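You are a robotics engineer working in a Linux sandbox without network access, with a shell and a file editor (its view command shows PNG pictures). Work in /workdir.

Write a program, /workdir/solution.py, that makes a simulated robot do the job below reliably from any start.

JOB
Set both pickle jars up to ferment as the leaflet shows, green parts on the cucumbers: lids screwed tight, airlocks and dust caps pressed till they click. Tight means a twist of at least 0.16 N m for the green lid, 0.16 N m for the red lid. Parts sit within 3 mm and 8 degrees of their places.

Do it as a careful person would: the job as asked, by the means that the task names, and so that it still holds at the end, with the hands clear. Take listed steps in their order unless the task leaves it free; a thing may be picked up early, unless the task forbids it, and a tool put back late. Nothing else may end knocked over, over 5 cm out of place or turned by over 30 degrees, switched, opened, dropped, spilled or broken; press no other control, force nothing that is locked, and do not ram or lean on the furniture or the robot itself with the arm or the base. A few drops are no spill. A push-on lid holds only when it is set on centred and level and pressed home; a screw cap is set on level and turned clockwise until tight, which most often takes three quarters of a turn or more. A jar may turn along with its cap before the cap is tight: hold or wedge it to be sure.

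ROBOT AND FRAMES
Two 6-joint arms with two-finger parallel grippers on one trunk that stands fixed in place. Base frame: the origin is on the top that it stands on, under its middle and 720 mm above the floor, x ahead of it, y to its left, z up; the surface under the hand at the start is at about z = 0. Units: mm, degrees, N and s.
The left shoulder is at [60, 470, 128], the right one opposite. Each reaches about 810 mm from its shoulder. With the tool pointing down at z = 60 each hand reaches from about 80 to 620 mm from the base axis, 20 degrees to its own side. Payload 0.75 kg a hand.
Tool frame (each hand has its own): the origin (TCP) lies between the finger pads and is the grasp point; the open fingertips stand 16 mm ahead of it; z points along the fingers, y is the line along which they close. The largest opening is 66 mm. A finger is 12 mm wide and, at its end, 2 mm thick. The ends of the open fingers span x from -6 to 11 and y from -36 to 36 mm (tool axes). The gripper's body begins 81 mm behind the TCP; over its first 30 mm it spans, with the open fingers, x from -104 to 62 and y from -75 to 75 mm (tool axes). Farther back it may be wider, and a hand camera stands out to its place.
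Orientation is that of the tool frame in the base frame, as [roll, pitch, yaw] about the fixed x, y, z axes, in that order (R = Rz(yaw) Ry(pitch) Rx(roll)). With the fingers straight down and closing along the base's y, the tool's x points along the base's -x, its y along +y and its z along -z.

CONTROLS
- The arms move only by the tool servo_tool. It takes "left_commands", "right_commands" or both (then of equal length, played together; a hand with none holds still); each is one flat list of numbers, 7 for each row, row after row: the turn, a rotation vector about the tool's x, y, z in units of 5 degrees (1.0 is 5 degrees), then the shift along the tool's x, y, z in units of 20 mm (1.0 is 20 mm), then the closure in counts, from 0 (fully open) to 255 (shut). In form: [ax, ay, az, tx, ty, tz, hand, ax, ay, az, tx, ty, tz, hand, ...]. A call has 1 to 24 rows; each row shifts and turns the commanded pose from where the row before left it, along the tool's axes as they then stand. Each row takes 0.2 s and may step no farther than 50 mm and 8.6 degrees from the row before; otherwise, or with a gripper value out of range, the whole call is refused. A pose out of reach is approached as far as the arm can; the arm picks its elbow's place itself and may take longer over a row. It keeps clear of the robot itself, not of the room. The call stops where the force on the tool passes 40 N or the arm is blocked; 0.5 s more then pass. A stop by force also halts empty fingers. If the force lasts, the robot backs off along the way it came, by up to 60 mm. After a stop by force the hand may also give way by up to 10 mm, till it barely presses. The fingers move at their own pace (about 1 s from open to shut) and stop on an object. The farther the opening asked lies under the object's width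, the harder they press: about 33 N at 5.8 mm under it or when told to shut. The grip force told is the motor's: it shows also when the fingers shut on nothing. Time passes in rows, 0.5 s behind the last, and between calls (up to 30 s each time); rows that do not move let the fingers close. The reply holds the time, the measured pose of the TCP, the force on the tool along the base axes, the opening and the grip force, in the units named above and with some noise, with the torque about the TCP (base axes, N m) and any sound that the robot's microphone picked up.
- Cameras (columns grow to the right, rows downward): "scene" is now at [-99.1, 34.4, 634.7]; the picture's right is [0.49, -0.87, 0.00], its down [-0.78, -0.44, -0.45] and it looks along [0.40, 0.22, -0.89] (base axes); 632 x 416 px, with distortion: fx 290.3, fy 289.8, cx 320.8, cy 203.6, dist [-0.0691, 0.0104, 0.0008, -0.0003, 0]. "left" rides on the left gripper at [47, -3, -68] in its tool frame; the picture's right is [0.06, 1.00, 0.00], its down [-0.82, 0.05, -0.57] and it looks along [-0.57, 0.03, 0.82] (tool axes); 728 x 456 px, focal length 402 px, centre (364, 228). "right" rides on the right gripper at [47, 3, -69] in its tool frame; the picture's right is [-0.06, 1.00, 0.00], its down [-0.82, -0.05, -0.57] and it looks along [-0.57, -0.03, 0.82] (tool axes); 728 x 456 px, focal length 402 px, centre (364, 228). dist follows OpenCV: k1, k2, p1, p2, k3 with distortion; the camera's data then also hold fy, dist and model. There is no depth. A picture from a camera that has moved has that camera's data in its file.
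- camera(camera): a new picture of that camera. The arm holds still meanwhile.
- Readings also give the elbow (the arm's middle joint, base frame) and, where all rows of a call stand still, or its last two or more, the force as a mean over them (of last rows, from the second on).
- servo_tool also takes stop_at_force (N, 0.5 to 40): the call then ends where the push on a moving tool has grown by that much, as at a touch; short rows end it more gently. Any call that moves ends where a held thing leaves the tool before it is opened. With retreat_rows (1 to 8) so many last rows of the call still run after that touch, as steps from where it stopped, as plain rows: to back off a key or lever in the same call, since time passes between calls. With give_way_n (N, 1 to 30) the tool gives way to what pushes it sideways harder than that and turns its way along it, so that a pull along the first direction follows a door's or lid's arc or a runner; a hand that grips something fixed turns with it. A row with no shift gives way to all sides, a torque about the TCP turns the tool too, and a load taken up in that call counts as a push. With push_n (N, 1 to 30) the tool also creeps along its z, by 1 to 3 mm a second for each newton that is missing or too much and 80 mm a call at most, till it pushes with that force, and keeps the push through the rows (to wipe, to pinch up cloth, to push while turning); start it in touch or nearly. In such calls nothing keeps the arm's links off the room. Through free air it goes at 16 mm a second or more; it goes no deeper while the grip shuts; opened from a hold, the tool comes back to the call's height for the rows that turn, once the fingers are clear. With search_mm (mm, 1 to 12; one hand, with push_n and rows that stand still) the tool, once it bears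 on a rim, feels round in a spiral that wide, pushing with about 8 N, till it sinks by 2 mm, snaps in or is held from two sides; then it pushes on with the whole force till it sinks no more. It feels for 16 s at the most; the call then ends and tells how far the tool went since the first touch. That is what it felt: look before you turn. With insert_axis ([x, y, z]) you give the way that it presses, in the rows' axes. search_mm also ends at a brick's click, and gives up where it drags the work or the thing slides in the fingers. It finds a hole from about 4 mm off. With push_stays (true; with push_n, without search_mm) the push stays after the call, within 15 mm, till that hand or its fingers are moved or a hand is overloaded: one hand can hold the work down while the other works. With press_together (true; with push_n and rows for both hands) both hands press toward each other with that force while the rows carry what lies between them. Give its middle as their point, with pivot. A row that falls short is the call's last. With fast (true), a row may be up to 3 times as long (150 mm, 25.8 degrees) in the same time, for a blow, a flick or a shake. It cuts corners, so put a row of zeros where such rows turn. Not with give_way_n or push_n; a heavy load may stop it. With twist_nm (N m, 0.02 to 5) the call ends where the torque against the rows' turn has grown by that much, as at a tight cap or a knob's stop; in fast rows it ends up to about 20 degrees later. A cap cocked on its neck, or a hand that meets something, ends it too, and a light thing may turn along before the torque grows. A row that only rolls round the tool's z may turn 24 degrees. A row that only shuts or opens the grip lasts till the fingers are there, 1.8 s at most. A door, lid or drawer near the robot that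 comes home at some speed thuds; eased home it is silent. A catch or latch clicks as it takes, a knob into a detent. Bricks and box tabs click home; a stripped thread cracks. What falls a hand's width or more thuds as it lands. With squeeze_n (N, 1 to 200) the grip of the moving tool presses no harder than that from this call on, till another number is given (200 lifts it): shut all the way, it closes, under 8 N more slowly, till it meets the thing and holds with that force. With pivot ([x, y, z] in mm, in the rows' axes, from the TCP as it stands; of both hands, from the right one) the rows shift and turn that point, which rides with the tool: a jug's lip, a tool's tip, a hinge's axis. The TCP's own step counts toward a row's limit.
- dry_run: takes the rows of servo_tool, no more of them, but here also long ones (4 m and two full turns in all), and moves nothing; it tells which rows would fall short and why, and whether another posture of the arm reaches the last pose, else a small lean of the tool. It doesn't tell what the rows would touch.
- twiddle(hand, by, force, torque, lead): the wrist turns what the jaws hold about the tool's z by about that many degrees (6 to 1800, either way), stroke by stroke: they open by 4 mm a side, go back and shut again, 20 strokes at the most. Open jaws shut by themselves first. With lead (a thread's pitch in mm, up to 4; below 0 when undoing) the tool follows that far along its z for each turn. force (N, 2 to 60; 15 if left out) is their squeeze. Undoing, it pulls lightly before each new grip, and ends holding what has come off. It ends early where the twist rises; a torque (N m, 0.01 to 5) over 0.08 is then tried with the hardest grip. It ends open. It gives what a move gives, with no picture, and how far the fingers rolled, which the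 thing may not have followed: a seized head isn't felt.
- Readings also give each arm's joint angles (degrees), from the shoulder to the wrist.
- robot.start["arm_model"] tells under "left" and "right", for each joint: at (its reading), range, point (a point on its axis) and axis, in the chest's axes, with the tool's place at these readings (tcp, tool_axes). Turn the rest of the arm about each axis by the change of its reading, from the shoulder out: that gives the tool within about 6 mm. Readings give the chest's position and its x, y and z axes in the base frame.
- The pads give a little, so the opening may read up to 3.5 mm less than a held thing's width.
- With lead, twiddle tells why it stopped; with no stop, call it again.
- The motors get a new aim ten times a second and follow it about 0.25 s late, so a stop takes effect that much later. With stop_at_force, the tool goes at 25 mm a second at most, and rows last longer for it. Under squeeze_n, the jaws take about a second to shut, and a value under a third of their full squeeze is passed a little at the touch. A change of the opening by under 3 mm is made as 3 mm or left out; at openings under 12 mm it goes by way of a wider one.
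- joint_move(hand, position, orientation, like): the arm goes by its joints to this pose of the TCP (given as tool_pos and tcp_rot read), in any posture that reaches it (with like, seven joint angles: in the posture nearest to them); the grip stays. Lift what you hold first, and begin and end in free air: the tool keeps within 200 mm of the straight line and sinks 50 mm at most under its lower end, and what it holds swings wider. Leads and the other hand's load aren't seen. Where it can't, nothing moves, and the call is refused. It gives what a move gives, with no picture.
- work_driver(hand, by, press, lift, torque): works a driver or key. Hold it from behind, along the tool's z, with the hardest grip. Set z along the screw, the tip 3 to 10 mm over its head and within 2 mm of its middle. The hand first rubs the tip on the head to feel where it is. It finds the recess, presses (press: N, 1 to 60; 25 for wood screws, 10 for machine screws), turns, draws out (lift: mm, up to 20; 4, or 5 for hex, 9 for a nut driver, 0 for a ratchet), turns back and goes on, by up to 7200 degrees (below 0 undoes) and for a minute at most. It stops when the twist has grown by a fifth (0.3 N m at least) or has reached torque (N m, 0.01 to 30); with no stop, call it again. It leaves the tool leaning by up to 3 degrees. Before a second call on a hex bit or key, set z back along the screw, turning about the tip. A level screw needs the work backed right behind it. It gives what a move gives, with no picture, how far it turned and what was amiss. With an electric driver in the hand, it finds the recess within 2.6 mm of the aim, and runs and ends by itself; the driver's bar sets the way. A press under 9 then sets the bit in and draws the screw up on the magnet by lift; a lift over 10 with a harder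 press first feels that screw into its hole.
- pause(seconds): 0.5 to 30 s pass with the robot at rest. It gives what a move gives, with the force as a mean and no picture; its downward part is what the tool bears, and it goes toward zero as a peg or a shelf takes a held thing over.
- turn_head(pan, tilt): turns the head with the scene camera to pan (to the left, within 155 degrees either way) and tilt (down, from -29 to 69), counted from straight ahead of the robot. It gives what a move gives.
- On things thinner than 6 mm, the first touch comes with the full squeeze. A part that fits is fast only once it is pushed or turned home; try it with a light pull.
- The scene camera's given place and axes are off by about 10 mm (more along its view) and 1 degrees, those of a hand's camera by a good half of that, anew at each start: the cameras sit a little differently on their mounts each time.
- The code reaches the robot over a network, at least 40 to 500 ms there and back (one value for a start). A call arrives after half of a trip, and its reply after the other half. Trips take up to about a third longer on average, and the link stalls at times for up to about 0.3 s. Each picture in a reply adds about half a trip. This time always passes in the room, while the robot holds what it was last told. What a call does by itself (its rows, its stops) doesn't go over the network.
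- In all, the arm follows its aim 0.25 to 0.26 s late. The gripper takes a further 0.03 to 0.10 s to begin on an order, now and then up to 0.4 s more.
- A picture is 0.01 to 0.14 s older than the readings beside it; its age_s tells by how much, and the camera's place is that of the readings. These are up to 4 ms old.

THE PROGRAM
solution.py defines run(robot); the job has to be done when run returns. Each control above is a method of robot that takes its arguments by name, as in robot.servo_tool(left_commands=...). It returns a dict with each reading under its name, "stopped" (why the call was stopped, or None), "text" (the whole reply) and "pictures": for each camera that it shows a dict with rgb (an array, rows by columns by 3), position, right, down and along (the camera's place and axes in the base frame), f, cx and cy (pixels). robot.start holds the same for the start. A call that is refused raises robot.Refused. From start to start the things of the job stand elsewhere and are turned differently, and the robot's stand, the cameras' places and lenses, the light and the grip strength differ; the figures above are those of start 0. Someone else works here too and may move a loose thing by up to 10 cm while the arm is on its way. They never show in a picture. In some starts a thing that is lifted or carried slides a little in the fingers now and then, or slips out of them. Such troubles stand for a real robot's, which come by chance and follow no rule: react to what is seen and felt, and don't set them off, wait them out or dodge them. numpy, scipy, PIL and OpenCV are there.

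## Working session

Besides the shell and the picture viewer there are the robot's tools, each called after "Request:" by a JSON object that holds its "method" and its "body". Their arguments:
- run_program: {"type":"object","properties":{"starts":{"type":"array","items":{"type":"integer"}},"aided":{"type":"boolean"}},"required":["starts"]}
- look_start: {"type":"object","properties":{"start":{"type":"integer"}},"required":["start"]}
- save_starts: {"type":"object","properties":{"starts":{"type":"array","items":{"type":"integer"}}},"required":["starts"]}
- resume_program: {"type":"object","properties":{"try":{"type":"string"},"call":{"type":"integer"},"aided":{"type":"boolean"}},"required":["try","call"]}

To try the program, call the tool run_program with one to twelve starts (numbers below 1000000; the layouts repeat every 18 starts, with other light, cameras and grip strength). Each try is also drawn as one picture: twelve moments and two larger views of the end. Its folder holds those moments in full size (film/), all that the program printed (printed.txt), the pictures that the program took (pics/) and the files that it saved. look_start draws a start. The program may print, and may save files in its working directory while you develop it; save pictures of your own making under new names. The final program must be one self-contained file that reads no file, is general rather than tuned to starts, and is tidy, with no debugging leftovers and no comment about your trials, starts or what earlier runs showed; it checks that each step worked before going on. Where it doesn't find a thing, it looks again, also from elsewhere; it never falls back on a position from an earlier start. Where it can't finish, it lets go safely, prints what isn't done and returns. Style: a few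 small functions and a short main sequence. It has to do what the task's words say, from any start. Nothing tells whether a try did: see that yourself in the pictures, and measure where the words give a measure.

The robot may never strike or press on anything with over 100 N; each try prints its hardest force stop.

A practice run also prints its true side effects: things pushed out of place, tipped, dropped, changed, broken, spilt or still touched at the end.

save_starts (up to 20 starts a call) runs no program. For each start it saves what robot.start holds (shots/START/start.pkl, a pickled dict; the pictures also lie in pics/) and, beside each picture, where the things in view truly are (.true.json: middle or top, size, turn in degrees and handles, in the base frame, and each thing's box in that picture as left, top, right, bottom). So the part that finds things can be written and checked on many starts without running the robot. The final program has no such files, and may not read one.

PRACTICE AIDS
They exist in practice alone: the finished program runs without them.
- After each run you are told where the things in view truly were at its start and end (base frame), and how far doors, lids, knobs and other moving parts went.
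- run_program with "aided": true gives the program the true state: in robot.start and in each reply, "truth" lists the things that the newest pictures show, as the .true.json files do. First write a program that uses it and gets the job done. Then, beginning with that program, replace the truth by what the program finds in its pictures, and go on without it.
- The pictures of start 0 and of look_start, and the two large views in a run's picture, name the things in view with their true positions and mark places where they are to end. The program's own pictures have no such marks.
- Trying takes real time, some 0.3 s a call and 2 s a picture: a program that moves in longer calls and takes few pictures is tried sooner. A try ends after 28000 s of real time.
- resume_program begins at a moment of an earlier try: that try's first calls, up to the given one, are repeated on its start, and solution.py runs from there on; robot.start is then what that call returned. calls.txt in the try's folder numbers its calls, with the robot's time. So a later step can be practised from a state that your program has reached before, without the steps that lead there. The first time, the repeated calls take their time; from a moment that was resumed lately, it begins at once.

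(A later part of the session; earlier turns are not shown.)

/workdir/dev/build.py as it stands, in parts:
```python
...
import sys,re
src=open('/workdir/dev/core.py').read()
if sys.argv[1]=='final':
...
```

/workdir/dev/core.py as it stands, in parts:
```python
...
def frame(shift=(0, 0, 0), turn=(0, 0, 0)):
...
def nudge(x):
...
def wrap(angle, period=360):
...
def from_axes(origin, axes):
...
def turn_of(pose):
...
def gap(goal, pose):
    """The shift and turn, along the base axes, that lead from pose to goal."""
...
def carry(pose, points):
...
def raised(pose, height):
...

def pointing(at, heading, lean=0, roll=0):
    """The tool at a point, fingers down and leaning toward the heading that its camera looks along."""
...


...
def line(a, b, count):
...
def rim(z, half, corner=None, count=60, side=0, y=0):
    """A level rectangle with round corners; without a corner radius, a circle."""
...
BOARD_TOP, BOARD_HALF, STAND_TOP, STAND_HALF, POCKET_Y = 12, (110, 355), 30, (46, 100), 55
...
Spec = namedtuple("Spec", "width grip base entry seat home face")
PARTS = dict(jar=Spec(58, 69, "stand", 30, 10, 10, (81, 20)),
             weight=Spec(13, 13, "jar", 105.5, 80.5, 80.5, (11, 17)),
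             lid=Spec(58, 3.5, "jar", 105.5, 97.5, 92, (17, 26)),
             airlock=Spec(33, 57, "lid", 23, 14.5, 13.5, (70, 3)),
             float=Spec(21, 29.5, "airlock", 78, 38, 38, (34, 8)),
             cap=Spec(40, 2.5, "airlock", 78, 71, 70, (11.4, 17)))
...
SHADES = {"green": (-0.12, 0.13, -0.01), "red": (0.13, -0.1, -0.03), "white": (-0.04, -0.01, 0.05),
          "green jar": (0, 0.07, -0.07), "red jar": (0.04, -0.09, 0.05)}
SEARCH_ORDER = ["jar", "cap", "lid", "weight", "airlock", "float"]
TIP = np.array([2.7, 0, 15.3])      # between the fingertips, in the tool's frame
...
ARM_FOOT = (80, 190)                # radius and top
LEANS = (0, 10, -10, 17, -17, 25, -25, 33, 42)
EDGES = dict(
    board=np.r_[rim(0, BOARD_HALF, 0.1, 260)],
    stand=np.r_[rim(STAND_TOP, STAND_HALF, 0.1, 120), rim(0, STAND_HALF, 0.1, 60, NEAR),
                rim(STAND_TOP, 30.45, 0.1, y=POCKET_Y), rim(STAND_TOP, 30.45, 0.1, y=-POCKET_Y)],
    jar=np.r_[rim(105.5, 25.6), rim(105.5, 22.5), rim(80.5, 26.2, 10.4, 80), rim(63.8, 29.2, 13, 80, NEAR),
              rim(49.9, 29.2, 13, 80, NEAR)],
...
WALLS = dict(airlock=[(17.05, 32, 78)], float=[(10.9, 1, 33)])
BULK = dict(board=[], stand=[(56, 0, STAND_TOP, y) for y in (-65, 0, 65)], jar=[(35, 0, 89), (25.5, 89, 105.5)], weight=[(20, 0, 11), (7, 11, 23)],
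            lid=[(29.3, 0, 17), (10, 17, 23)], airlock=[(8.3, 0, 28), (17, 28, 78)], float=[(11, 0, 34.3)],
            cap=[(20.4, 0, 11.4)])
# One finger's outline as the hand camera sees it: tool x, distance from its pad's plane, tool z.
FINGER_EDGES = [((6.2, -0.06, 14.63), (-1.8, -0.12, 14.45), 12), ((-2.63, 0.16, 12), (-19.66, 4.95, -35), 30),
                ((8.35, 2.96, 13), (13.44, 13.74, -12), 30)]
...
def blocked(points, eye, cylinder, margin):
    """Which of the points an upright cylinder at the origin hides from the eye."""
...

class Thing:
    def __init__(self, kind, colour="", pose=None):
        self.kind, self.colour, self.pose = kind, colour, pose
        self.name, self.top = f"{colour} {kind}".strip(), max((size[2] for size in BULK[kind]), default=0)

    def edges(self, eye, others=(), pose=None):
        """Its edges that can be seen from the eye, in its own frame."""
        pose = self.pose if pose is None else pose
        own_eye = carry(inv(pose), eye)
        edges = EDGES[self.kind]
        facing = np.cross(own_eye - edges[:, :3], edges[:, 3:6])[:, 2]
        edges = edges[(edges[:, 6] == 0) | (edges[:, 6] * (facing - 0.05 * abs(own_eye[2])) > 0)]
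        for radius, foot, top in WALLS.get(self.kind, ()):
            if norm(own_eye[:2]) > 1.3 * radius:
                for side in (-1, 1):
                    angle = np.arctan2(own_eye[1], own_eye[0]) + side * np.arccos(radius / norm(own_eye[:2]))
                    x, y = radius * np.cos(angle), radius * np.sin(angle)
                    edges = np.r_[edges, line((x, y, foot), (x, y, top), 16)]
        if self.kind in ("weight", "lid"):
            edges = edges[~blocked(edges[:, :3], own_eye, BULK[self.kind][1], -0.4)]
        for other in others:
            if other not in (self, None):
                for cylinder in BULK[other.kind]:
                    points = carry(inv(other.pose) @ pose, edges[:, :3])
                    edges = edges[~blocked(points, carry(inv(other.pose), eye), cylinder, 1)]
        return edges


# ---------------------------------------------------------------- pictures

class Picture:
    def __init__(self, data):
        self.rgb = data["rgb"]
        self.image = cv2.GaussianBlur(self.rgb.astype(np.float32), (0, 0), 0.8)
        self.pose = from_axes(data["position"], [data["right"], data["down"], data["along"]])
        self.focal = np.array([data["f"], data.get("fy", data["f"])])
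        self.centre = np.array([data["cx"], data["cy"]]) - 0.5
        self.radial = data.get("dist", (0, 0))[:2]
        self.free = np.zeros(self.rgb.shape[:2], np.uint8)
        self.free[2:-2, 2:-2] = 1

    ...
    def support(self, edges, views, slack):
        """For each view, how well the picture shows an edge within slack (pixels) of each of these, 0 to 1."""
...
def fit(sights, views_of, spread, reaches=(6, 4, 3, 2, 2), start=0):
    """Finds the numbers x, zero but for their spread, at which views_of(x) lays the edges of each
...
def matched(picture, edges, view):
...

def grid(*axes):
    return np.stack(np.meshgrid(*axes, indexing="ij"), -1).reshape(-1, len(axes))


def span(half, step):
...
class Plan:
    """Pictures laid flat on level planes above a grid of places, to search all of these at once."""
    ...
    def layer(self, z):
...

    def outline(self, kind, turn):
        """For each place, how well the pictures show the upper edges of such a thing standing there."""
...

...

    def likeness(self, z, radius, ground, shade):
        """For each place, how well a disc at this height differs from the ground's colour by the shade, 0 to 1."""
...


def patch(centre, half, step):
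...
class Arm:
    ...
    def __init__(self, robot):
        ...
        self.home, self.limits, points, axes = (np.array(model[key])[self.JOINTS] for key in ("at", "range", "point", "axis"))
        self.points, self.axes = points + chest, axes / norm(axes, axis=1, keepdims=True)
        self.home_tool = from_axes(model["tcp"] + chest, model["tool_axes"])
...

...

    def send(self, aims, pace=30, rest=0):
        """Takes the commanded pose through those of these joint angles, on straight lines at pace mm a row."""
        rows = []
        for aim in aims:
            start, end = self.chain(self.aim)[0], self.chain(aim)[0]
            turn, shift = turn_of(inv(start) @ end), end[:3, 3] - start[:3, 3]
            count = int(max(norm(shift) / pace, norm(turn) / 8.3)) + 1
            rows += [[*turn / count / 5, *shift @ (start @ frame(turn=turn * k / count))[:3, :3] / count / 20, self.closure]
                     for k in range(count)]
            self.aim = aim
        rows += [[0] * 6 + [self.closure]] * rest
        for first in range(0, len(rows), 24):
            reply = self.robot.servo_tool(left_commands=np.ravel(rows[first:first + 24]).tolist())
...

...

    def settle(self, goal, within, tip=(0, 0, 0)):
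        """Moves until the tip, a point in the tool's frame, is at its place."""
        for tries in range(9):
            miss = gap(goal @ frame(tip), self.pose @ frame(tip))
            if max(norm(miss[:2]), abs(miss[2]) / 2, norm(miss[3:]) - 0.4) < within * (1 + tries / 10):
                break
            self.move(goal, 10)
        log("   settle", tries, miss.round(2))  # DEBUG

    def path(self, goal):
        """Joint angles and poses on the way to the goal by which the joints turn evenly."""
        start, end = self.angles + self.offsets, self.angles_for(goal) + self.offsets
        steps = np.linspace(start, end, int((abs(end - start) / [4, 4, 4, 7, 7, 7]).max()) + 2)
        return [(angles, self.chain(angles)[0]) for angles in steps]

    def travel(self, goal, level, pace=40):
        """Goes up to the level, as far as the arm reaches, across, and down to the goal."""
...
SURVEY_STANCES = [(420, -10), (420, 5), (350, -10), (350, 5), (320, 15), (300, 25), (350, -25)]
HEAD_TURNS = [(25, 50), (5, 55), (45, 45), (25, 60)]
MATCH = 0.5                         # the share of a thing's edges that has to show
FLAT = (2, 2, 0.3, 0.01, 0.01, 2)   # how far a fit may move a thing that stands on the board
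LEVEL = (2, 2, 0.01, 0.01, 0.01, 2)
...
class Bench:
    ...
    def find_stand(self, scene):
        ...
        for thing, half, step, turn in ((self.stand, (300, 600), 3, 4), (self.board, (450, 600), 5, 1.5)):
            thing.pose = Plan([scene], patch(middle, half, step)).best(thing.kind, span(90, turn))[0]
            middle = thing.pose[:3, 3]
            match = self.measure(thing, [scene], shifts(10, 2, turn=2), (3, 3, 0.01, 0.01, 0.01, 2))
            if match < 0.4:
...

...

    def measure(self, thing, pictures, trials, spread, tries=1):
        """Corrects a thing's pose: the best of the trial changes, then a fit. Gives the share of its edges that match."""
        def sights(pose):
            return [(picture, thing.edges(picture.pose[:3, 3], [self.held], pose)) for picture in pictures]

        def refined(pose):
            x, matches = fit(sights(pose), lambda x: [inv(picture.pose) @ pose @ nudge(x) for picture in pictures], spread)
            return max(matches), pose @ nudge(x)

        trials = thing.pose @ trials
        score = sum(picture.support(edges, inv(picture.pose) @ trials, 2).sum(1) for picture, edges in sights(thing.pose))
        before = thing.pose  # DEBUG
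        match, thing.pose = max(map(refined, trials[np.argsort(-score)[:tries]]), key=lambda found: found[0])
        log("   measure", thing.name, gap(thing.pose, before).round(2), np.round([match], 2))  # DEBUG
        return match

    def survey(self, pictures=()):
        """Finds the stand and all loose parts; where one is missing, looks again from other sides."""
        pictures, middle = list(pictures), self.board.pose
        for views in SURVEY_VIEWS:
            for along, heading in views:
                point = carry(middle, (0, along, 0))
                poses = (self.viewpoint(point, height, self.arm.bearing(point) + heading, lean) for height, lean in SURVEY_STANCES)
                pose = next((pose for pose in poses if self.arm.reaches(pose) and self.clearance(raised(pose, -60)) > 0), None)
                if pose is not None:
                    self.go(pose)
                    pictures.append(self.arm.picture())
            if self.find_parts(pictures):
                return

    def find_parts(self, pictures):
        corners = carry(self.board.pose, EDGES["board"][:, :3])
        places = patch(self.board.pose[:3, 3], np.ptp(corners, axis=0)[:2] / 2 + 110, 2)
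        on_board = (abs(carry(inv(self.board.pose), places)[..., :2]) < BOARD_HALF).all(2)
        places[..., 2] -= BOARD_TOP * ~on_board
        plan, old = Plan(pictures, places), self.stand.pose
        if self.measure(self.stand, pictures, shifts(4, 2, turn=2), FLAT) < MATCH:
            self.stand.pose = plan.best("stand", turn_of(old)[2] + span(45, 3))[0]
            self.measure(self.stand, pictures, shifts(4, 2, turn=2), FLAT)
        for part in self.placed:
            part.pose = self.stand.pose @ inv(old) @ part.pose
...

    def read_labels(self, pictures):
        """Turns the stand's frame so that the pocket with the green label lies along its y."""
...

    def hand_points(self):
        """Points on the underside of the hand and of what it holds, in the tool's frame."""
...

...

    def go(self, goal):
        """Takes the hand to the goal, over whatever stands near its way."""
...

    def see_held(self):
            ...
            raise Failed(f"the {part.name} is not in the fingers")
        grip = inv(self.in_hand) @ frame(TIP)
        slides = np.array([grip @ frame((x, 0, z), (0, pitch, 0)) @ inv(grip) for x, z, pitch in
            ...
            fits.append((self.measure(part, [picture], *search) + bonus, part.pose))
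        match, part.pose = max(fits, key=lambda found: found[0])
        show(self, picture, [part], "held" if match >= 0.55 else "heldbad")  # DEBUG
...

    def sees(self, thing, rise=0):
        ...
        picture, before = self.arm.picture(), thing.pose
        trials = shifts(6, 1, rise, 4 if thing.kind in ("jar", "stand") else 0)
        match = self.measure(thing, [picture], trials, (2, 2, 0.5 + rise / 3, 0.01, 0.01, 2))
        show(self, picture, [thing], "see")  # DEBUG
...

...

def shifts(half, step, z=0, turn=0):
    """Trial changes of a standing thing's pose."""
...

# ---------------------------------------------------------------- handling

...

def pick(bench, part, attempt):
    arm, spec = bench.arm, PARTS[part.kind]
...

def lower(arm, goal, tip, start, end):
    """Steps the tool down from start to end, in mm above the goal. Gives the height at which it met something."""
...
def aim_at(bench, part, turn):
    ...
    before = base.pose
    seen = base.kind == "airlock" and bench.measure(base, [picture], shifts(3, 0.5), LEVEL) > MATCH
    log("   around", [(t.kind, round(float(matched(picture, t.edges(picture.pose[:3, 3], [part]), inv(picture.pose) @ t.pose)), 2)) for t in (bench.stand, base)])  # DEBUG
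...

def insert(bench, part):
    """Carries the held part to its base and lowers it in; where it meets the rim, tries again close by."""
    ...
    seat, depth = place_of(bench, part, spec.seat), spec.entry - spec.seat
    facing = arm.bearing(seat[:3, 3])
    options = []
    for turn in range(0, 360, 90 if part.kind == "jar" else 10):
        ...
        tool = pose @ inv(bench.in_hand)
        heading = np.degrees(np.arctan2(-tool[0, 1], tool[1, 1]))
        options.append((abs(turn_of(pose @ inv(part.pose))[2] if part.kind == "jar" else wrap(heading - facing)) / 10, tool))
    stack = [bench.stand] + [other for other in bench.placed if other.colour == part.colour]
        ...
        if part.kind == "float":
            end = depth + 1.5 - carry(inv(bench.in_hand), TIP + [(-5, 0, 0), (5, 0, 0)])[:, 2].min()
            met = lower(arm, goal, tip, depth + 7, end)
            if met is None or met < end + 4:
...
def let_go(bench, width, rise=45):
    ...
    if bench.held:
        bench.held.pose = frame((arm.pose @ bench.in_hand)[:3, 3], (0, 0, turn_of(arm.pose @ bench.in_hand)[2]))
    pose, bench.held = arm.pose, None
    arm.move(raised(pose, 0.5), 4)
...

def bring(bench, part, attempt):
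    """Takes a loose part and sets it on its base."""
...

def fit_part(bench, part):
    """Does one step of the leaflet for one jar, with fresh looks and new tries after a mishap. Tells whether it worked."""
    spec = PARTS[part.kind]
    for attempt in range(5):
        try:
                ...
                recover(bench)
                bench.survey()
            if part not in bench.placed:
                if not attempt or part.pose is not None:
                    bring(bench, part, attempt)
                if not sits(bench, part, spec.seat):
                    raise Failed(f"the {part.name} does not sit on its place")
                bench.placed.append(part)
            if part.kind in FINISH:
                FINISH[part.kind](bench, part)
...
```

```bash
cd /workdir; python - <<'E'
import re
s=open('dev/core.py').read()
def rep(a,b,n=1):
    global s
    assert s.count(a)>=1,a
    assert n==0 or s.count(a)==n,(a,s.count(a))
    s=s.replace(a,b)
def between(a,b,new):
    global s
    i=s.index(a); j=s.index(b,i); s=s[:i]+new+s[j:]

rep("float=Spec(21, 29.5,","float=Spec(21, 22,")
rep('''def pointing(at,''','''def tilt_of(pose):
    """Degrees between a pose's z and straight up."""
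    return np.degrees(np.arccos(np.clip(pose[2, 2], -1, 1)))


def heading_of(tool):
    return np.degrees(np.arctan2(-tool[0, 1], tool[1, 1]))


def pointing(at,''')
rep('''LEANS = (0, 10, -10, 17, -17, 25, -25, 33, 42)
''','''LEANS = (0, 10, -10, 17, -17, 25, -25, 33, 42)                  # of the hand against the axis of a part that stands
FALLEN_LEANS = (-45, -52, -60, -75, -90, 52, 60, 75, -130, -135)    # ... and of one that lies or is upside down
''')
between("BULK = dict(board=[]","# One finger's outline",'''BULK = dict(board=[], stand=[(56, 0, STAND_TOP, y) for y in (-65, 0, 65)], jar=[(35, 0, 89), (25.5, 89, 105.5)],
            weight=[(20, 0, 11), (7, 11, 23)], lid=[(29.3, 0, 17), (10, 17, 23)], float=[(10.9, 0, 34)],
            airlock=[(4.5, 0, 28), (8.3, 11, 14), (17.1, 28, 78)], cap=[(20.4, 0, 11.4)])
MOUTHS = dict(lid=26.5, airlock=3, float=7.2, cap=17.3)     # radius of the opening in a part's underside
''')
between("class Thing:","# ---------------------------------------------------------------- pictures",'''class Thing:
    def __init__(self, kind, colour=""):
        self.kind, self.colour, self.name, self.pose = kind, colour, f"{colour} {kind}".strip(), None

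    @property
    def top(self):
        return max((size[2] for size in BULK[self.kind]), default=0)

    @property
    def radius(self):
        return max(size[0] for size in BULK[self.kind])

    @property
    def middle(self):
        return carry(self.pose, (0, 0, self.top / 2))

    def rests(self):
        """Its poses on the ground: standing, upside down and lying."""
        return np.eye(4), frame((0, 0, self.top), (0, 180, 0)), frame((-self.top / 2, 0, self.radius), (0, 90, 0))

    def moved(self, changes, pose):
        """A pose of it after changes about its middle, along the base axes."""
        middle = frame(carry(pose, (0, 0, self.top / 2)))
        return middle @ changes @ inv(middle) @ pose

    def nearby(self, half, step, z=0, turn=0):
        """Poses on a grid around its own."""
        changes = grid(span(half, step), span(half, step), span(z, 1.5), span(turn, max(turn / 2, 1)))
        return self.moved(np.array([frame(shift, (0, 0, angle)) for *shift, angle in changes]), self.pose)

    def columns(self):
        """Upright cylinders that it stays within: x, y, radius, top."""
        slant = norm(self.pose[:2, 2])
        return [(x, y, radius, z + slant * radius) for radius, foot, top, side in ((*size, 0)[:4] for size in BULK[self.kind])
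                for x, y, z in carry(self.pose, [(0, side, foot), (0, side, top)])]

    def edges(self, eye, others=(), pose=None):
        """Its edges that can be seen from the eye, in its own frame."""
        pose = self.pose if pose is None else pose
        own_eye = carry(inv(pose), eye)
        edges, walls = EDGES[self.kind], WALLS.get(self.kind, ())
        solids = BULK[self.kind][1:] if self.kind in ("weight", "lid") else ()
        if own_eye[2] < self.top and self.kind in MOUTHS:
            walls = solids = BULK[self.kind]
            rims = [(0, MOUTHS[self.kind])] + [(z, radius) for radius, *ends in solids for z in ends]
            edges = np.concatenate([rim(z, radius, count=int(2.5 * radius)) for z, radius in rims])
        facing = np.cross(own_eye - edges[:, :3], edges[:, 3:6])[:, 2]
        edges = edges[(edges[:, 6] == 0) | (edges[:, 6] * (facing - 0.05 * abs(own_eye[2])) > 0)]
        for radius, foot, top in walls:
            for side in (-1, 1) if norm(own_eye[:2]) > 1.3 * radius else ():
                angle = np.arctan2(own_eye[1], own_eye[0]) + side * np.arccos(radius / norm(own_eye[:2]))
                x, y = radius * np.cos(angle), radius * np.sin(angle)
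                edges = np.r_[edges, line((x, y, foot), (x, y, top), int(min(16, (top - foot) / 2)))]
        for cylinder in solids:
            edges = edges[~blocked(edges[:, :3], own_eye, cylinder, -0.4)]
        for other in others:
            for cylinder in BULK[other.kind] if other not in (self, None) else ():
                points = carry(inv(other.pose) @ pose, edges[:, :3])
                edges = edges[~blocked(points, carry(inv(other.pose), eye), cylinder, 1)]
        return edges


''')
between("    def outline(self, kind, turn):","    def likeness(",'''    def outline(self, edges, pose):
        """For each place, how well the pictures show these edges of a thing that has this pose there."""
        points, tangents = carry(pose, edges[:, :3]), edges[:, 3:6] @ pose[:2, :3].T
        cells, levels = np.round(points[:, :2] / self.step).astype(int), 2 * np.round(points[:, 2] / 2)
        half, waves, score = abs(cells).max(0), (tangents @ (1, 1j)) ** 2 / (tangents ** 2).sum(), 0
        for z in set(levels):
            for k, wave in enumerate((waves.real, waves.imag)):
                kernel = np.zeros(2 * half + 1, np.float32)
                np.add.at(kernel, tuple((cells + half).T), wave * (levels == z))
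                score = score + cv2.filter2D(self.layer(z)[..., k], -1, kernel, borderType=cv2.BORDER_CONSTANT)
        return score

    def best(self, thing, turns, weight=1, rest=np.eye(4)):
        """The likeliest pose of a thing that rests like this, and its score."""
        edges = thing.edges((0, 0, 2000), pose=rest)
        scores = np.array([self.outline(edges, frame(turn=(0, 0, turn)) @ rest) * weight for turn in turns])
        k, i, j = np.unravel_index(scores.argmax(), scores.shape)
        return frame(self.places[i, j], (0, 0, turns[k])) @ rest, scores.max()

''')
rep('''    def send(self, aims, pace=30, rest=0):
        """Takes the commanded pose through those of these joint angles, on straight lines at pace mm a row."""
        rows = []
        for aim in aims:
            start, end = self.chain(self.aim)[0], self.chain(aim)[0]
            turn, shift = turn_of(inv(start) @ end), end[:3, 3] - start[:3, 3]
            count = int(max(norm(shift) / pace, norm(turn) / 8.3)) + 1
            rows += [[*turn / count / 5, *shift @ (start @ frame(turn=turn * k / count))[:3, :3] / count / 20, self.closure]
                     for k in range(count)]
            self.aim = aim
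        rows += [[0] * 6 + [self.closure]] * rest
''','''    def meets_itself(self, pose):
        """Whether the arm would meet the robot's body on its way down to this pose."""
        above = raised(pose, min(100, self.headroom(pose)))
        rows = self.rows([self.angles_for(above), self.angles_for(pose)], np.inf, np.inf)
        return "row 2: the arm would meet" in self.robot.dry_run(left_commands=np.ravel(rows).tolist())["text"]

    def rows(self, aims, pace, turn_pace=8.3):
        """Rows that take the commanded pose through those of these joint angles, on straight lines."""
        rows, poses = [], [self.chain(aim)[0] for aim in [self.aim, *aims]]
        for start, end in zip(poses, poses[1:]):
            turn, shift = turn_of(inv(start) @ end), end[:3, 3] - start[:3, 3]
            count = int(max(norm(shift) / pace, norm(turn) / turn_pace)) + 1
            for k in range(count):
                step = shift @ (start @ frame(turn=turn * k / count))[:3, :3] / count
                rows.append([*turn / count / 5, *step / 20, self.closure])
        return rows

    def send(self, aims, pace=30, rest=0):
        """Moves through these aims at pace mm a row, then stands still for so many rows."""
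        rows = self.rows(aims, pace) + [[0] * 6 + [self.closure]] * rest
        self.aim = [self.aim, *aims][-1]
''')
between("    def settle(self, goal","    def path(self",'''    def settle(self, goal, within, tip=(0, 0, 0)):
        """Moves until the tip, a point in the tool's frame, is at its place and stays there."""
        steady = False
        for tries in range(12):
            miss = gap(goal @ frame(tip), self.pose @ frame(tip))
            there = max(norm(miss[:2]), abs(miss[2]) / 2, norm(miss[3:]) - 0.4) < within * (1 + tries / 10)
            if there and steady:
                break
            if there:
                self.send([], rest=1)
            else:
                self.move(goal, 10)
            steady = there
        log("   settle", tries, miss.round(2))  # DEBUG

''')
rep('''        self.points, self.axes = points + chest''','''        self.limits[4, 0] = 15                                  # keeps the wrist bent, and always the same way
        self.points, self.axes = points + chest''')
rep('''.best(thing.kind, span(90, turn))[0]''','''.best(thing, span(90, turn))[0]''')
rep("shifts(10, 2, turn=2)","thing.nearby(10, 2, turn=2)")
between("    def measure(self","    def read_labels",'''    def measure(self, thing, pictures, trials, spread, tries=1):
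        """Corrects a thing's pose: the best of the trial poses, then a fit. Gives the share of its edges that match."""
        def sights(pose):
            return [(picture, thing.edges(picture.pose[:3, 3], [self.held], pose)) for picture in pictures]

        def refined(pose):
            x, matches = fit(sights(pose), lambda x: [inv(picture.pose) @ thing.moved(nudge(x), pose)
                                                      for picture in pictures], spread)
            return max(matches), thing.moved(nudge(x), pose)

        score = sum(picture.support(edges, inv(picture.pose) @ trials, 2).sum(1) for picture, edges in sights(thing.pose))
        before = thing.pose  # DEBUG
        match, thing.pose = max(map(refined, trials[np.argsort(-score)[:tries]]), key=lambda found: found[0])
        log("   measure", thing.name, gap(thing.pose, before).round(2), np.round([match], 2))  # DEBUG
        return match

    def look(self, point, heading, stances):
        """A picture of the point from the first of the stances that the arm can take, in a list, or none."""
        for height, lean in stances:
            pose = self.viewpoint(point, height, self.arm.bearing(point) + heading, lean)
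            if self.arm.reaches(pose) and self.clearance(raised(pose, -0.15 * height)) > 0:
                self.go(pose)
                return [self.arm.picture()]
        return []

    def survey(self, pictures=()):
        """Finds the stand and all loose parts; where one is missing, looks again from other sides."""
        pictures = list(pictures)
        for views in SURVEY_VIEWS:
            for along, heading in views:
                pictures += self.look(carry(self.board.pose, (0, along, 0)), heading, SURVEY_STANCES)
            if self.find_parts(pictures):
                return

    def ground(self, points):
        """The height of the board or the table under these points."""
        on_board = (abs(carry(inv(self.board.pose), points)[..., :2]) < BOARD_HALF).all(-1)
        return self.board.pose[2, 3] - BOARD_TOP * ~on_board

    def plan(self, pictures, centre, half, step):
        places = patch(centre, half, step)
        places[..., 2] = self.ground(places)
        return Plan(pictures, places)

    def find_parts(self, pictures):
        """Finds the stand and the loose parts in these pictures. Tells whether all are there."""
        corners = carry(self.board.pose, EDGES["board"][:, :3])
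        plan, old = self.plan(pictures, self.board.pose[:3, 3], np.ptp(corners, axis=0)[:2] / 2 + 110, 2), self.stand.pose
        if self.measure(self.stand, pictures, self.stand.nearby(4, 2, turn=2), FLAT) < MATCH:
            self.stand.pose = plan.best(self.stand, turn_of(old)[2] + span(45, 3))[0]
            self.measure(self.stand, pictures, self.stand.nearby(4, 2, turn=2), FLAT)
        for part in self.placed:
            part.pose = self.stand.pose @ inv(old) @ part.pose
        on_board = plan.places[..., 2] > self.board.pose[2, 3] - 1
        self.wood = np.median(plan.layer(0)[on_board][:, 2:], axis=0)
        free = (abs(carry(inv(self.stand.pose), plan.places)[..., :2]) > np.add(STAND_HALF, 8)).any(2)
        free = free * np.where(on_board, 1, 0.6)
        loose = [part for kind in SEARCH_ORDER for part in self.parts if part.kind == kind and part not in self.placed]
        for part in loose:
            rating, pose = self.locate(part, plan, free, part.rests()[0])
            if rating < 0.45 and part.kind in MOUTHS:
                rating, pose = max((rating, pose), self.locate(part, plan, free, part.rests()[2]), key=lambda found: found[0])
            part.pose = pose if rating > 0.19 else None
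            for x, y, radius, _ in part.columns() if part.pose is not None else ():
                free *= norm(plan.places[..., :2] - (x, y), axis=2) > radius + 6
        for first, second in zip(loose, loose[1:]):
            if first.kind == second.kind in ("weight", "float"):
                first.pose, second.pose = sorted((first.pose, second.pose), key=lambda pose: (
                    -np.inf if pose is None else -carry(inv(self.stand.pose), pose[:3, 3])[1]))
        return all(part.pose is not None for part in loose)

    def locate(self, part, plan, weight, rest):
        """How well the plan shows the part resting like this, and its pose there."""
        lying = abs(rest[2, 2]) < 0.5
        face = (part.radius, 5) if lying else PARTS[part.kind].face
        shade = SHADES.get(part.name, SHADES[part.colour if part.kind in ("lid", "airlock", "cap") else "white"])
        turns = np.arange(0, 360, 10) if lying else span(45, 6) if part.kind == "jar" else [0]
        part.pose, score = plan.best(part, turns, plan.likeness(*face, self.wood, shade) * weight, rest)
        match = self.measure(part, plan.pictures, part.nearby(2, 1, turn=4 * lying), FLAT)
        log("FOUND", part.name, part.middle.round(1), part.pose[:3, 2].round(2), round(score, 2), round(match, 2))  # DEBUG
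        return score * match * (match > MATCH), part.pose

    def examine(self, part):
        """Looks closely, from several sides, which way up a part is."""
        def mouth(pose):
            edges = rim(0, MOUTHS[part.kind])
            facing = [picture for picture in pictures if (eye := carry(inv(pose), picture.pose[:3, 3]))[2] < -0.2 * norm(eye)]
            return sum(matched(picture, edges, inv(picture.pose) @ pose) - 0.5 for picture in facing) / len(pictures)

        middle = part.middle
        pictures = sum((self.look(middle, heading, CLOSE_STANCES) for heading in (-75, 0, 75)), [])
        if pictures:
            plan = self.plan(pictures, middle, (70, 70), 1)
            found = [self.locate(part, plan, 1, rest) for rest in part.rests()]
            part.pose = part.moved(frame(turn=(0, 0, 180)), found[-1][1])
            found.append((found[-1][0] * self.measure(part, pictures, part.nearby(1, 1), FLAT) /
                          max(self.measure_again(part, pictures, found[-1][1]), 0.1), part.pose))
            log("EXAMINE", [(round(float(r), 2), round(float(mouth(p)), 2)) for r, p in found])  # DEBUG
            part.pose = max(found, key=lambda one: one[0] * (1 + mouth(one[1])))[1]
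            for picture in pictures: show(self, picture, [part], "close")  # DEBUG

    def measure_again(self, part, pictures, pose):
        return max(matched(picture, part.edges(picture.pose[:3, 3], pose=pose), inv(picture.pose) @ pose) for picture in pictures)

''')
rep('''HEAD_TURNS =''','''CLOSE_STANCES = [(200, 0), (200, 15), (260, 0), (260, 20), (260, -20), (330, 0), (300, 30)]
HEAD_TURNS =''')
between("    def hand_points(self):","    def go(self, goal):",'''    def finger_tips(self):
        """Points on the outer corners of the fingers, in the tool's frame."""
        up = np.array([0, 12, 25, 45, 70])
        return np.concatenate([np.c_[x, side * (self.arm.opening / 2 + 2.2 + 0.43 * up), TIP[2] - up]
                               for x in (-2 - 0.36 * up, 8 + 0.22 * up) for side in (-1, 1)])

    def hand_points(self):
        """Points on the underside of the hand and on what it holds, in the tool's frame."""
        held = [carry(self.in_hand, rim(z, radius, count=12)[:, :3])
                for radius, *ends in (BULK[self.held.kind] if self.held else ()) for z in ends]
        return np.concatenate([self.finger_tips(), HAND_BODY] + held)

    def obstacles(self, but=()):
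        """Upright cylinders in the hand's way: x, y, radius, top."""
        things = [thing for thing in [self.stand] + self.parts if thing.pose is not None and thing not in (self.held, *but)]
        return np.array([(*self.arm.shoulder[:2], *ARM_FOOT)] + [column for thing in things for column in thing.columns()])

    def clearance(self, pose, but=()):
        """The room around the hand at this pose; none if it is too near the ground."""
        hand = carry(pose, np.r_[self.finger_tips(), HAND_BODY])
        if (hand[:, 2] - self.ground(hand) < 1.5 + 0.02 * norm(hand - carry(pose, TIP), axis=1)).any():
            return 0
        points, (x, y, radius, top) = carry(pose, self.hand_points())[..., None], self.obstacles(but).T
        return np.maximum(np.hypot(points[:, 0] - x, points[:, 1] - y) - radius, points[:, 2] - top).min()

    def choose(self, options, rise, but=()):
        """Of (cost, pose) options, a cheap pose that leaves room around the hand and can be left upward."""
        arm = self.arm
        rated = [(cost - 3 * min(room, 10), k) for k, (cost, pose) in enumerate(options) if (room := self.clearance(pose, but)) > 0]
        for pose in (options[k][1] for _, k in sorted(rated)):
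            if arm.reaches(raised(pose, rise)) and arm.reaches(pose) and not arm.meets_itself(pose):
                return pose
        raise Failed("the hand finds no way to get there")

''')
between("        grip = inv(self.in_hand) @ frame(TIP)","        match, part.pose = max(fits",'''        part.pose, tip = arm.pose @ self.in_hand, arm.pose @ frame(TIP)
        held_length = part.top - carry(inv(self.in_hand), TIP)[2]
        slid = np.array([raised(tip @ frame((x, 0, 0), (0, pitch, 0)) @ inv(tip) @ part.pose, -drop) for x, drop, pitch in
                         grid(span(5, 1), np.arange(-4.5, held_length + 3, 1.5), span(18, 3))])
        fits = []
        for bonus, trials, tries in ((0.1, part.nearby(2, 1), 1), (0, slid, 20)):
            part.pose = arm.pose @ self.in_hand
            fits.append((self.measure(part, [picture], trials, FREE, tries) + bonus, part.pose))
''')
rep('''        trials = shifts(6, 1, rise, 4 if thing.kind in ("jar", "stand") else 0)
''','''        trials = thing.nearby(6, 1, rise, 4 if thing.kind in ("jar", "stand") or tilt_of(before) > 45 else 0)
''')
between("def shifts(half","# ---------------------------------------------------------------- handling","")
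between("def pick(bench","def lower(arm",'''def grasps(part, facing):
    """(cost, pose) of the ways to take a part. The cheapest keep the hand upright, now and once the part is, and facing."""
    height, fallen = PARTS[part.kind].grip, tilt_of(part.pose) > 45
    for heading in range(0, 360, 90 if part.kind == "jar" else 15):
        for lean in FALLEN_LEANS if fallen else LEANS:
            for depth in (4, 0) if fallen else (0,):
                rise = max(height, part.top / 2) if fallen else height + 5 * abs(np.sin(np.radians(lean)))
                tool = part.pose @ pointing((0, 0, rise), heading, lean) @ frame((0, 0, depth) - TIP)
                if abs(tool[2, 1]) < 0.1:
                    yield max(abs(lean), 180 - tilt_of(tool)) + abs(wrap(heading_of(tool) - facing)) / 15 - 3 * depth, tool


def pick(bench, part, swing):
    """Takes a loose part and lifts it a little."""
    arm = bench.arm
    grip = inv(part.pose) @ bench.choose(list(grasps(part, arm.bearing(part.middle) + swing)), 70, [part])
    bench.go(part.pose @ grip @ frame((0, 0, -50)))
    log("PICK", part.name, "heading", heading_of(part.pose @ grip).round(), "tilt", (180 - tilt_of(part.pose @ grip)).round(), "own", (180 - tilt_of(grip)).round(), "room", np.round(bench.clearance(part.pose @ grip, [part])))  # DEBUG
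    bench.see(part)
    goal = part.pose @ grip
    arm.settle(goal @ frame((0, 0, PARTS[part.kind].grip - part.top - 6)), 1.2, TIP)
    arm.move(goal, 8)
    arm.settle(goal, 0.6, TIP)
    arm.grip(0)
    bench.held, bench.in_hand, bench.taken_at = part, inv(arm.pose) @ part.pose, part.pose
    log("  gripped", arm.opening, arm.reply["left_grip_force"], gap(arm.pose @ frame(TIP), goal @ frame(TIP)).round(1))  # DEBUG
    arm.move(raised(goal, 30), 8)
    bench.see_held()


''')
rep("shifts(3, 0.5)","base.nearby(3, 0.5)")
rep("def insert(bench, part):","def insert(bench, part, swing):")
rep("    facing = arm.bearing(seat[:3, 3])\n","    facing = arm.bearing(seat[:3, 3]) + swing\n")
rep('''        heading = np.degrees(np.arctan2(-tool[0, 1], tool[1, 1]))
''','')
rep("wrap(heading - facing)) / 10, tool))","wrap(heading_of(tool) - facing)) / 10, tool))")
rep('''            end = depth + 1.5 - carry(inv(bench.in_hand), TIP + [(-5, 0, 0), (5, 0, 0)])[:, 2].min()
''','''            fingers = carry(inv(bench.in_hand), bench.finger_tips())
            end = depth + 1.5 - fingers[norm(fingers[:, :2], axis=1) < 32, 2].min()
''')
rep('''        bench.held.pose = frame((arm.pose @ bench.in_hand)[:3, 3], (0, 0, turn_of(arm.pose @ bench.in_hand)[2]))
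''','''        bench.held.pose = arm.pose @ bench.in_hand
''')
between("def bring(bench","def fit_part",'''def set_down(bench, place, margin):
    """Lowers the held part onto a place on the ground, turned as suits the hand, and lets go."""
    arm, part = bench.arm, bench.held
    poses = [part.moved(frame(turn=(0, 0, turn)), place) @ frame(turn=(0, 0, roll)) @ inv(bench.in_hand)
             for turn, roll in grid(range(0, 360, 30), range(0, 360, 15))]
    goal = bench.choose([(norm(turn_of(pose @ inv(arm.pose))) / 10 + 100 * abs(pose[2, 1]), pose) for pose in poses], margin + 10)
    bench.go(raised(goal, margin + 5))
    arm.settle(raised(goal, margin), 0.6, TIP)
    lower(arm, goal, TIP, margin, -10)
    let_go(bench, arm.opening + 7)


def bring(bench, part, swing):
    """Takes a loose part and sets it on its base. One that is upside down is first laid on its side."""
    if tilt_of(part.pose) > 135:
        side = frame((*part.middle[:2], bench.ground(part.middle))) @ part.rests()[2]
        pick(bench, part, swing)
        set_down(bench, side, 12)
        bench.examine(part)
    hover(bench, place_of(bench, part, PARTS[part.kind].entry), 130 if part.kind == "jar" else 55)
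    bench.see(base_of(bench, part), 1.5 * (part.kind != "jar"))
    pick(bench, part, swing)
    bench.arm.sounds = ""
    insert(bench, part, swing)
    if part.kind == "airlock":
        press(bench.arm, 24)
    let_go(bench, bench.arm.opening + 7)


def recover(bench):
    """Gets the hand free and empty, setting a held part back where it was taken from."""
    arm, margin = bench.arm, 12
    if bench.held and arm.holds:
        arm.move(raised(arm.pose, min(25, arm.headroom(arm.pose))), 6)
        try:
            bench.see_held()
        except Failed:
            margin = 35
    if bench.held and arm.holds:
        set_down(bench, bench.taken_at, margin)
    else:
        let_go(bench, arm.opening + 7)


''')
rep('''                bench.survey()
            if part not in bench.placed:
                if not attempt or part.pose is not None:
                    bring(bench, part, attempt)
''','''                bench.survey()
                for other in bench.parts:
                    if other.kind == part.kind in MOUTHS and other not in bench.placed and other.pose is not None:
                        bench.examine(other)
            if part not in bench.placed:
                if part.pose is not None:
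                    bring(bench, part, swing)
''')
rep("    for attempt in range(5):","    for attempt, swing in enumerate((0, 0, 45, -45, 90, -90)):")
open('dev/core.py','w').write(s)
E
grep -n "shifts(" dev/core.py; python -c "
import sys; sys.path.insert(0,'dev'); import core"; cat /tmp/j.py /tmp/r2.py
```

```text
import sys; sys.path.insert(0,'/workdir/dev')
from off2 import *
from off3 import load_pic
import time
def run_held(b,c,k,pic,first):
    b.held=Thing(k,c); b.in_hand=first; b.arm.picture=lambda:pic; b.arm.closure=255
    ms=[]; core.log=lambda *a:ms.append(a[-1]) if a[0].strip()=='measure' else None
    t=time.time()
    try: b.see_held()
    except Failed as e: print('FAILED',e)
    return '%s d=%s p=%5.1f t=%.1f'%(np.ravel(ms),(b.in_hand[:3,3]-first[:3,3]).round(1),np.degrees(b.in_hand[0,2]-first[0,2]),time.time()-t), b.in_hand[:3,3]-first[:3,3],np.ravel(ms)
for d in sorted(glob.glob('/workdir/runs/02[34]_*'))[int(sys.argv[1])::2]:
    last=None
    for b,c,k,pic,p,z,f in held_views(d):
        arm=b.arm
        if last!=(c,k):
            last=(c,k); x=np.cross([0,1,0],z); x/=norm(x); first=from_axes(p,[x,np.cross(z,x),z]); n=0
            if k=='jar':
                best=max(range(-6,7,2),key=lambda a:matched(pic,Thing(k).edges(pic.pose[:3,3],(),arm.pose@first@frame(turn=(0,0,a))),inv(pic.pose)@arm.pose@first@frame(turn=(0,0,a))))
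                first=first@frame(turn=(0,0,best))
        n+=1
        if n>2: continue
        r,dd,ms=run_held(b,c,k,pic,first)
        if norm(dd)>1.5 or ms.max()<0.6: print(d[-3:],c,k,n,r)
        if d.endswith('120') and (c,k)==('green','jar'):
            print('NECK',run_held(b,c,k,load_pic(b,d+'/pics/061_left.png',51),first)[0])
import sys; sys.path.insert(0,'/workdir/dev')
from off3 import *
import collections
T=collections.defaultdict(list)
for d in sorted(glob.glob('/workdir/runs/02[34]_*'))[int(sys.argv[1])::2]:
    for b,c,k,pic,prior,found,m in sees(d,lambda c,k:k!='stand'):
        if m<0.5 or k=='weight': continue
        t=Thing(k,c,frame(prior)); r=1.5 if prior[2]>17 else 0
        if k=='lid' and prior[2]>17: t.pose=frame((*prior[:2],found[2]+0.7))
        m2=b.measure(t,[pic],shifts(6,1,r,4*(k=='jar')),(2,2,0.5+r/3,.01,.01,2)); T[k,r].append((m2,norm((t.pose[:3,3]-found)[:2])))
for k,v in T.items(): v=np.array(v); print(k,len(v),'match',np.sort(v[:,0])[:4],'shift',np.sort(v[:,1])[-3:])
```

```bash
cd /workdir; python - <<'E'
s=open('dev/core.py').read()
def rep(a,b,n=1):
    global s
    assert s.count(a)==n,(a,s.count(a))
    s=s.replace(a,b)
def between(a,b,new):
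    global s
    i=s.index(a); j=s.index(b,i); s=s[:i]+new+s[j:]
between("            rating, pose = self.locate(part, plan, free, part.rests()[0])","            for x, y, radius, _ in part.columns()",'''            rating, pose = self.locate(part, plan, free, part.rests()[:1])
            if rating < SURE and part.kind in MOUTHS:
                rating, pose = self.locate(part, plan, free, part.rests())
            part.pose = pose if rating > LIKELY else None
''')
between("    def locate(self","    def read_labels",'''    def locate(self, part, plan, weight, rests):
        """How well the plan shows the part in the likeliest of these rests, and its pose there."""
        shade = SHADES.get(part.name, SHADES[part.colour if part.kind in ("lid", "airlock", "cap") else "white"])
        found = []
        for rest in rests:
            lying = 45 < tilt_of(rest) < 135
            likeness = plan.likeness(*(part.radius, 5) if lying else PARTS[part.kind].face, self.wood, shade)
            turns = range(0, 360, 10) if lying else span(45, 6) if part.kind == "jar" else [0]
            pose, score = plan.best(part, turns, likeness * weight, rest)
            for turn in (0, 180) if lying else (0,):
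                part.pose = part.moved(frame(turn=(0, 0, turn)), pose)
                match = self.measure(part, plan.pictures, part.nearby(2, 1, turn=4 * lying), FLAT)
                found.append((score * match * (match > MATCH) * (1 + mouth_shows(part, plan.pictures)), part.pose))
                log("FOUND", part.name, part.middle.round(1), part.pose[:3, 2].round(2), "mouth %.2f" % mouth_shows(part, plan.pictures), round(score, 2), round(match, 2))  # DEBUG
        return max(found, key=lambda one: one[0])

    def examine(self, part):
        """Looks closely, from several sides, which way up a part is."""
        middle = part.middle
        pictures = sum((self.look(middle, heading, CLOSE_STANCES) for heading in (-75, 0, 75)), [])
        if pictures:
            _, part.pose = self.locate(part, self.plan(pictures, middle, (70, 70), 1), 1, part.rests())
            for picture in pictures: show(self, picture, [part], "close")  # DEBUG

''')
rep('''def grid(*axes):''','''def mouth_shows(part, pictures):
    """How well the opening in a part's underside shows in the pictures that face it, -0.5 to 0.5; 0 if none does."""
    views = [(picture, inv(picture.pose) @ part.pose) for picture in pictures]
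    shares = [matched(picture, rim(0, MOUTHS[part.kind]), view) for picture, view in views
              if view[:3, 2] @ view[:3, 3] > 0.25 * norm(view[:3, 3]) and part.kind in MOUTHS]
    return max(shares, default=0.5) - 0.5


def grid(*axes):''')
rep('''FLAT = (''','''LIKELY, SURE = 0.19, 0.4            # ratings of a part's outline and colour together
FLAT = (''')
open('dev/core.py','w').write(s)
E
cat > /tmp/j.py <<'E'
import sys; sys.path.insert(0,'/workdir/dev')
from off2 import *
from off3 import load_pic
import time
def run_held(b,c,k,pic,first):
    b.held=Thing(k,c); b.in_hand=first; b.arm.picture=lambda:pic; b.arm.closure=255
    ms=[]; core.log=lambda *a:ms.append(a[-1]) if a[0].strip()=='measure' else None
    t=time.time()
    try: b.see_held()
    except Failed as e: print('FAILED',e)
    return '%s d=%s p=%5.1f t=%.1f'%(np.ravel(ms),(b.in_hand[:3,3]-first[:3,3]).round(1),np.degrees(b.in_hand[0,2]-first[0,2]),time.time()-t), b.in_hand[:3,3]-first[:3,3],np.ravel(ms)
for d in sorted(glob.glob('/workdir/runs/025_*'))[int(sys.argv[1])::2]:
    last=None
    for b,c,k,pic,p,z,f in held_views(d):
        arm=b.arm
        if last!=(c,k):
            last=(c,k); x=np.cross([0,1,0],z); x/=norm(x); first=from_axes(p,[x,np.cross(z,x),z]); n=0
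            if k=='jar':
                best=max(range(-6,7,2),key=lambda a:matched(pic,Thing(k).edges(pic.pose[:3,3],(),arm.pose@first@frame(turn=(0,0,a))),inv(pic.pose)@arm.pose@first@frame(turn=(0,0,a))))
                first=first@frame(turn=(0,0,best))
        n+=1
        if n>2: continue
        r,dd,ms=run_held(b,c,k,pic,first)
        if norm(dd)>1.0 or ms.max()<0.65: print(d[-3:],c,k,n,r)
E
cat > /tmp/sv.py <<'E'
import sys; sys.path.insert(0,'/workdir/dev')
from off3 import *
import collections
T=collections.defaultdict(list)
def lg(*a):
    if a[0]=='FOUND': T[a[1].split()[-1],round(a[3][2])].append(a[-2]*a[-1])
core.log=lg
for d in sorted(glob.glob('/workdir/runs/02[345]_*'))[int(sys.argv[1])::2]:
    b=pickle.load(open(d+'/state_green_jar.pkl','rb')); old={p.name:p.pose for p in b.parts}
    pics=sorted(glob.glob(d+'/pics/*_left.png'),key=lambda f:int(f.split('/')[-1].split('_')[0]))
    pics=[p for p in pics if '/000_' not in p][1:11]
    ok=b.find_parts([load_pic(b,p,66) for p in pics])
    print(d[-3:],ok,max(norm(p.pose[:3,3]-old[p.name][:3,3]) for p in b.parts if p.pose is not None).round(1),end='; ')
print({k:(len(v),np.round(min(v),2),np.round(max(v),2)) for k,v in T.items()})
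E
(python /tmp/sv.py 0 > /tmp/o0 2>&1 &  python /tmp/sv.py 1 > /tmp/o1 2>&1; wait); cat /tmp/o0 /tmp/o1 | sed 's/np.float64//g'; grep -h -B1 SEAT runs/02[35]_*/dbg.txt | grep " AT " | awk '{k=$3; v=$NF; if(!(k in m)||v<m[k])m[k]=v} END{for(k in m)print k,m[k]}'
```

```text
100 True 0.8; 102 True 0.5; 104 True 1.9; 110 True 0.6; 112 True 1.0; 114 True 0.5; 116 True 0.5; 118 True 0.4; 120 True 0.7; 105 True 0.4; 130 True 0.7; 132 True 0.4; 134 True 1.6; 136 True 0.9; 138 True 1.1; {('jar', 1): (30, (0.34), (0.45)), ('cap', 1): (30, (0.69), (0.79)), ('lid', 1): (30, (0.65), (0.8)), ('weight', 1): (30, (0.34), (0.67)), ('airlock', 1): (40, (0.28), (0.62)), ('airlock', -1): (10, (0.03), (0.08)), ('airlock', 0): (20, (0.03), (0.07)), ('float', 1): (30, (0.51), (0.74))}
101 True 1.0; 103 True 0.4; 105 True 0.8; 111 True 0.6; 113 True 0.5; 115 True 0.6; 117 True 0.8; 119 True 0.9; 121 True 0.8; 120 True 1.9; 131 True 0.7; 133 True 0.7; 135 True 0.5; 137 True 0.6; 139 True 0.4; {('jar', 1): (30, (0.37), (0.47)), ('cap', 1): (30, (0.67), (0.8)), ('lid', 1): (30, (0.63), (0.79)), ('weight', 1): (30, (0.41), (0.65)), ('airlock', 1): (37, (0.28), (0.65)), ('airlock', -1): (7, (0.04), (0.08)), ('airlock', 0): (14, (0.03), (0.06)), ('float', 1): (30, (0.55), (0.75))}
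jar 0.74
cap 0.8
weight 0.62
lid 0.79
airlock 0.83
float 0.64
```

```bash
cd /workdir; cat > /tmp/f.py <<'E'
import sys; sys.path.insert(0,'/workdir/dev')
from off3 import *
core.log=lambda *a:print(*a) if a[0]=='FOUND' and 'float' in a[1] else None
for d,st,lo,hi in (('025_start132','red_float',745,770),('025_start134','green_float',690,710)):
    d='/workdir/runs/'+d
    b=pickle.load(open(d+f'/state_{st}.pkl','rb'))
    pics=[p for p in sorted(glob.glob(d+'/pics/*_left.png')) if lo<=int(p.split('/')[-1].split('_')[0])<=hi][:5]
    print([p[-12:] for p in pics])
    print(b.find_parts([load_pic(b,p,66) for p in pics]),[(p.name,p.middle.round(),p.pose[:3,2].round(2)) for p in b.parts if p.kind=='float'])
E
python /tmp/f.py; (python /tmp/j.py 0 > /tmp/o0 2>&1 &  python /tmp/j.py 1 > /tmp/o1 2>&1; wait); cat /tmp/o0 /tmp/o1
```

```text
['747_left.png', '750_left.png', '753_left.png', '756_left.png', '759_left.png']
FOUND red float [304.   -5.1  28.9] [ 0. -0.  1.] mouth 0.00 0.34 0.51
FOUND red float [304.   -5.1  28.9] [ 0. -0.  1.] mouth 0.00 0.34 0.51
FOUND red float [292.8  -8.7  28.9] [-0. -0. -1.] mouth -0.33 0.17 0.35
FOUND red float [300.1 -11.9  22.9] [ 0.96  0.28 -0.  ] mouth -0.12 0.61 0.97
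FOUND red float [300.2 -11.8  23. ] [-0.96 -0.27  0.  ] mouth 0.00 0.61 0.98
True [('green float', array([326., 245., 182.]), array([ 0., -0.,  1.])), ('red float', array([300., -12.,  23.]), array([-0.96, -0.27,  0.  ]))]
['695_left.png', '698_left.png', '701_left.png', '704_left.png', '707_left.png']
FOUND green float [ 221.9 -134.    28.9] [0. 0. 1.] mouth 0.00 0.67 0.99
FOUND red float [179.7 507.1  16.9] [0. 0. 1.] mouth 0.00 0.35 1.0
FOUND red float [179.7 507.1  16.9] [0. 0. 1.] mouth 0.00 0.35 1.0
FOUND red float [179.7 507.1  16.9] [ 0. -0. -1.] mouth 0.34 0.26 1.0
FOUND red float [208.4 -21.4  22.8] [-0.27  0.96 -0.  ] mouth 0.00 0.25 0.38
FOUND red float [208.7 -21.4  22.7] [ 0.27 -0.96  0.  ] mouth -0.50 0.25 0.25
True [('green float', array([180., 507.,  17.]), array([0., 0., 1.])), ('red float', array([ 222., -134.,   29.]), array([0., 0., 1.]))]
105 red float 2 [0.66 0.93] d=[-0.3 -0.2 -1.4] p=  5.7 t=0.2
134 green float 2 [1. 1.] d=[0.2 1.2 0.6] p= -0.1 t=0.2
138 green lid 2 [0.97 0.99] d=[0.4 0.  2.1] p=  0.1 t=0.4
131 green weight 2 [0.36 0.88] d=[0.2 0.  8.9] p= -0.8 t=0.3
131 red float 2 [1. 1.] d=[0.5 0.2 1.9] p=  0.2 t=0.2
133 red weight 2 [0.64 0.64] d=[ 0.2  0.  -0.1] p= -0.8 t=0.3
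133 red float 2 [0.98 0.98] d=[ 0.5  0.  -1.2] p= -0.2 t=0.2
```

```bash
cd /workdir; cat > dev/exp3.py <<'E'
import pickle, dbg2, core, time
from core import *
from exp2 import load
def drop(b,part,at,heading,lean,pick_lean=0):
    """test only: takes a part and lets it fall from a tilted hand"""
    arm=b.arm; old=part.pose
    L=core.LEANS
    if pick_lean: core.LEANS=(pick_lean,)
    pick(b,part,0); core.LEANS=L
    b.go(pointing(at,heading,lean)@frame(-TIP))
    arm.grip(66); b.held=None; part.pose=old
    arm.move(raised(arm.pose,80)); log('DROPPED',part.name); scene(b)
def deep(robot):
    b,P=load(robot,'025_start134/state_green_float.pkl'); arm=b.arm; arm.limits[4,0]=15
    b.wood=None
    drop(b,P['green float'],(300,400,60),-10,42)
    save(b,'green float'); print(fit_part(b,P['green float']))
    drop(b,P['red float'],(280,0,70),-40,42)
    save(b,'red float'); print(fit_part(b,P['red float']))
E
cat > dev/lg.sh <<'E'
#!/bin/bash
grep -v "^right_\|^chest\|^head\|^left joints\|^     h \|   measure\|   settle\|^     turn\|^     press\|   around\|FOUND.*cap.* 1.\] mouth" /workdir/runs/$1*/dbg.txt | sed "s/('cucumber jar[^)]*), //; s/('onion jar[^)]*), //; s/('jar stand[^)]*)//; s/('pickling[^)]*)//g; s/np.float64//g" | cut -c1-${2:-260}
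E
chmod +x dev/lg.sh
```

```text
(no output)
```

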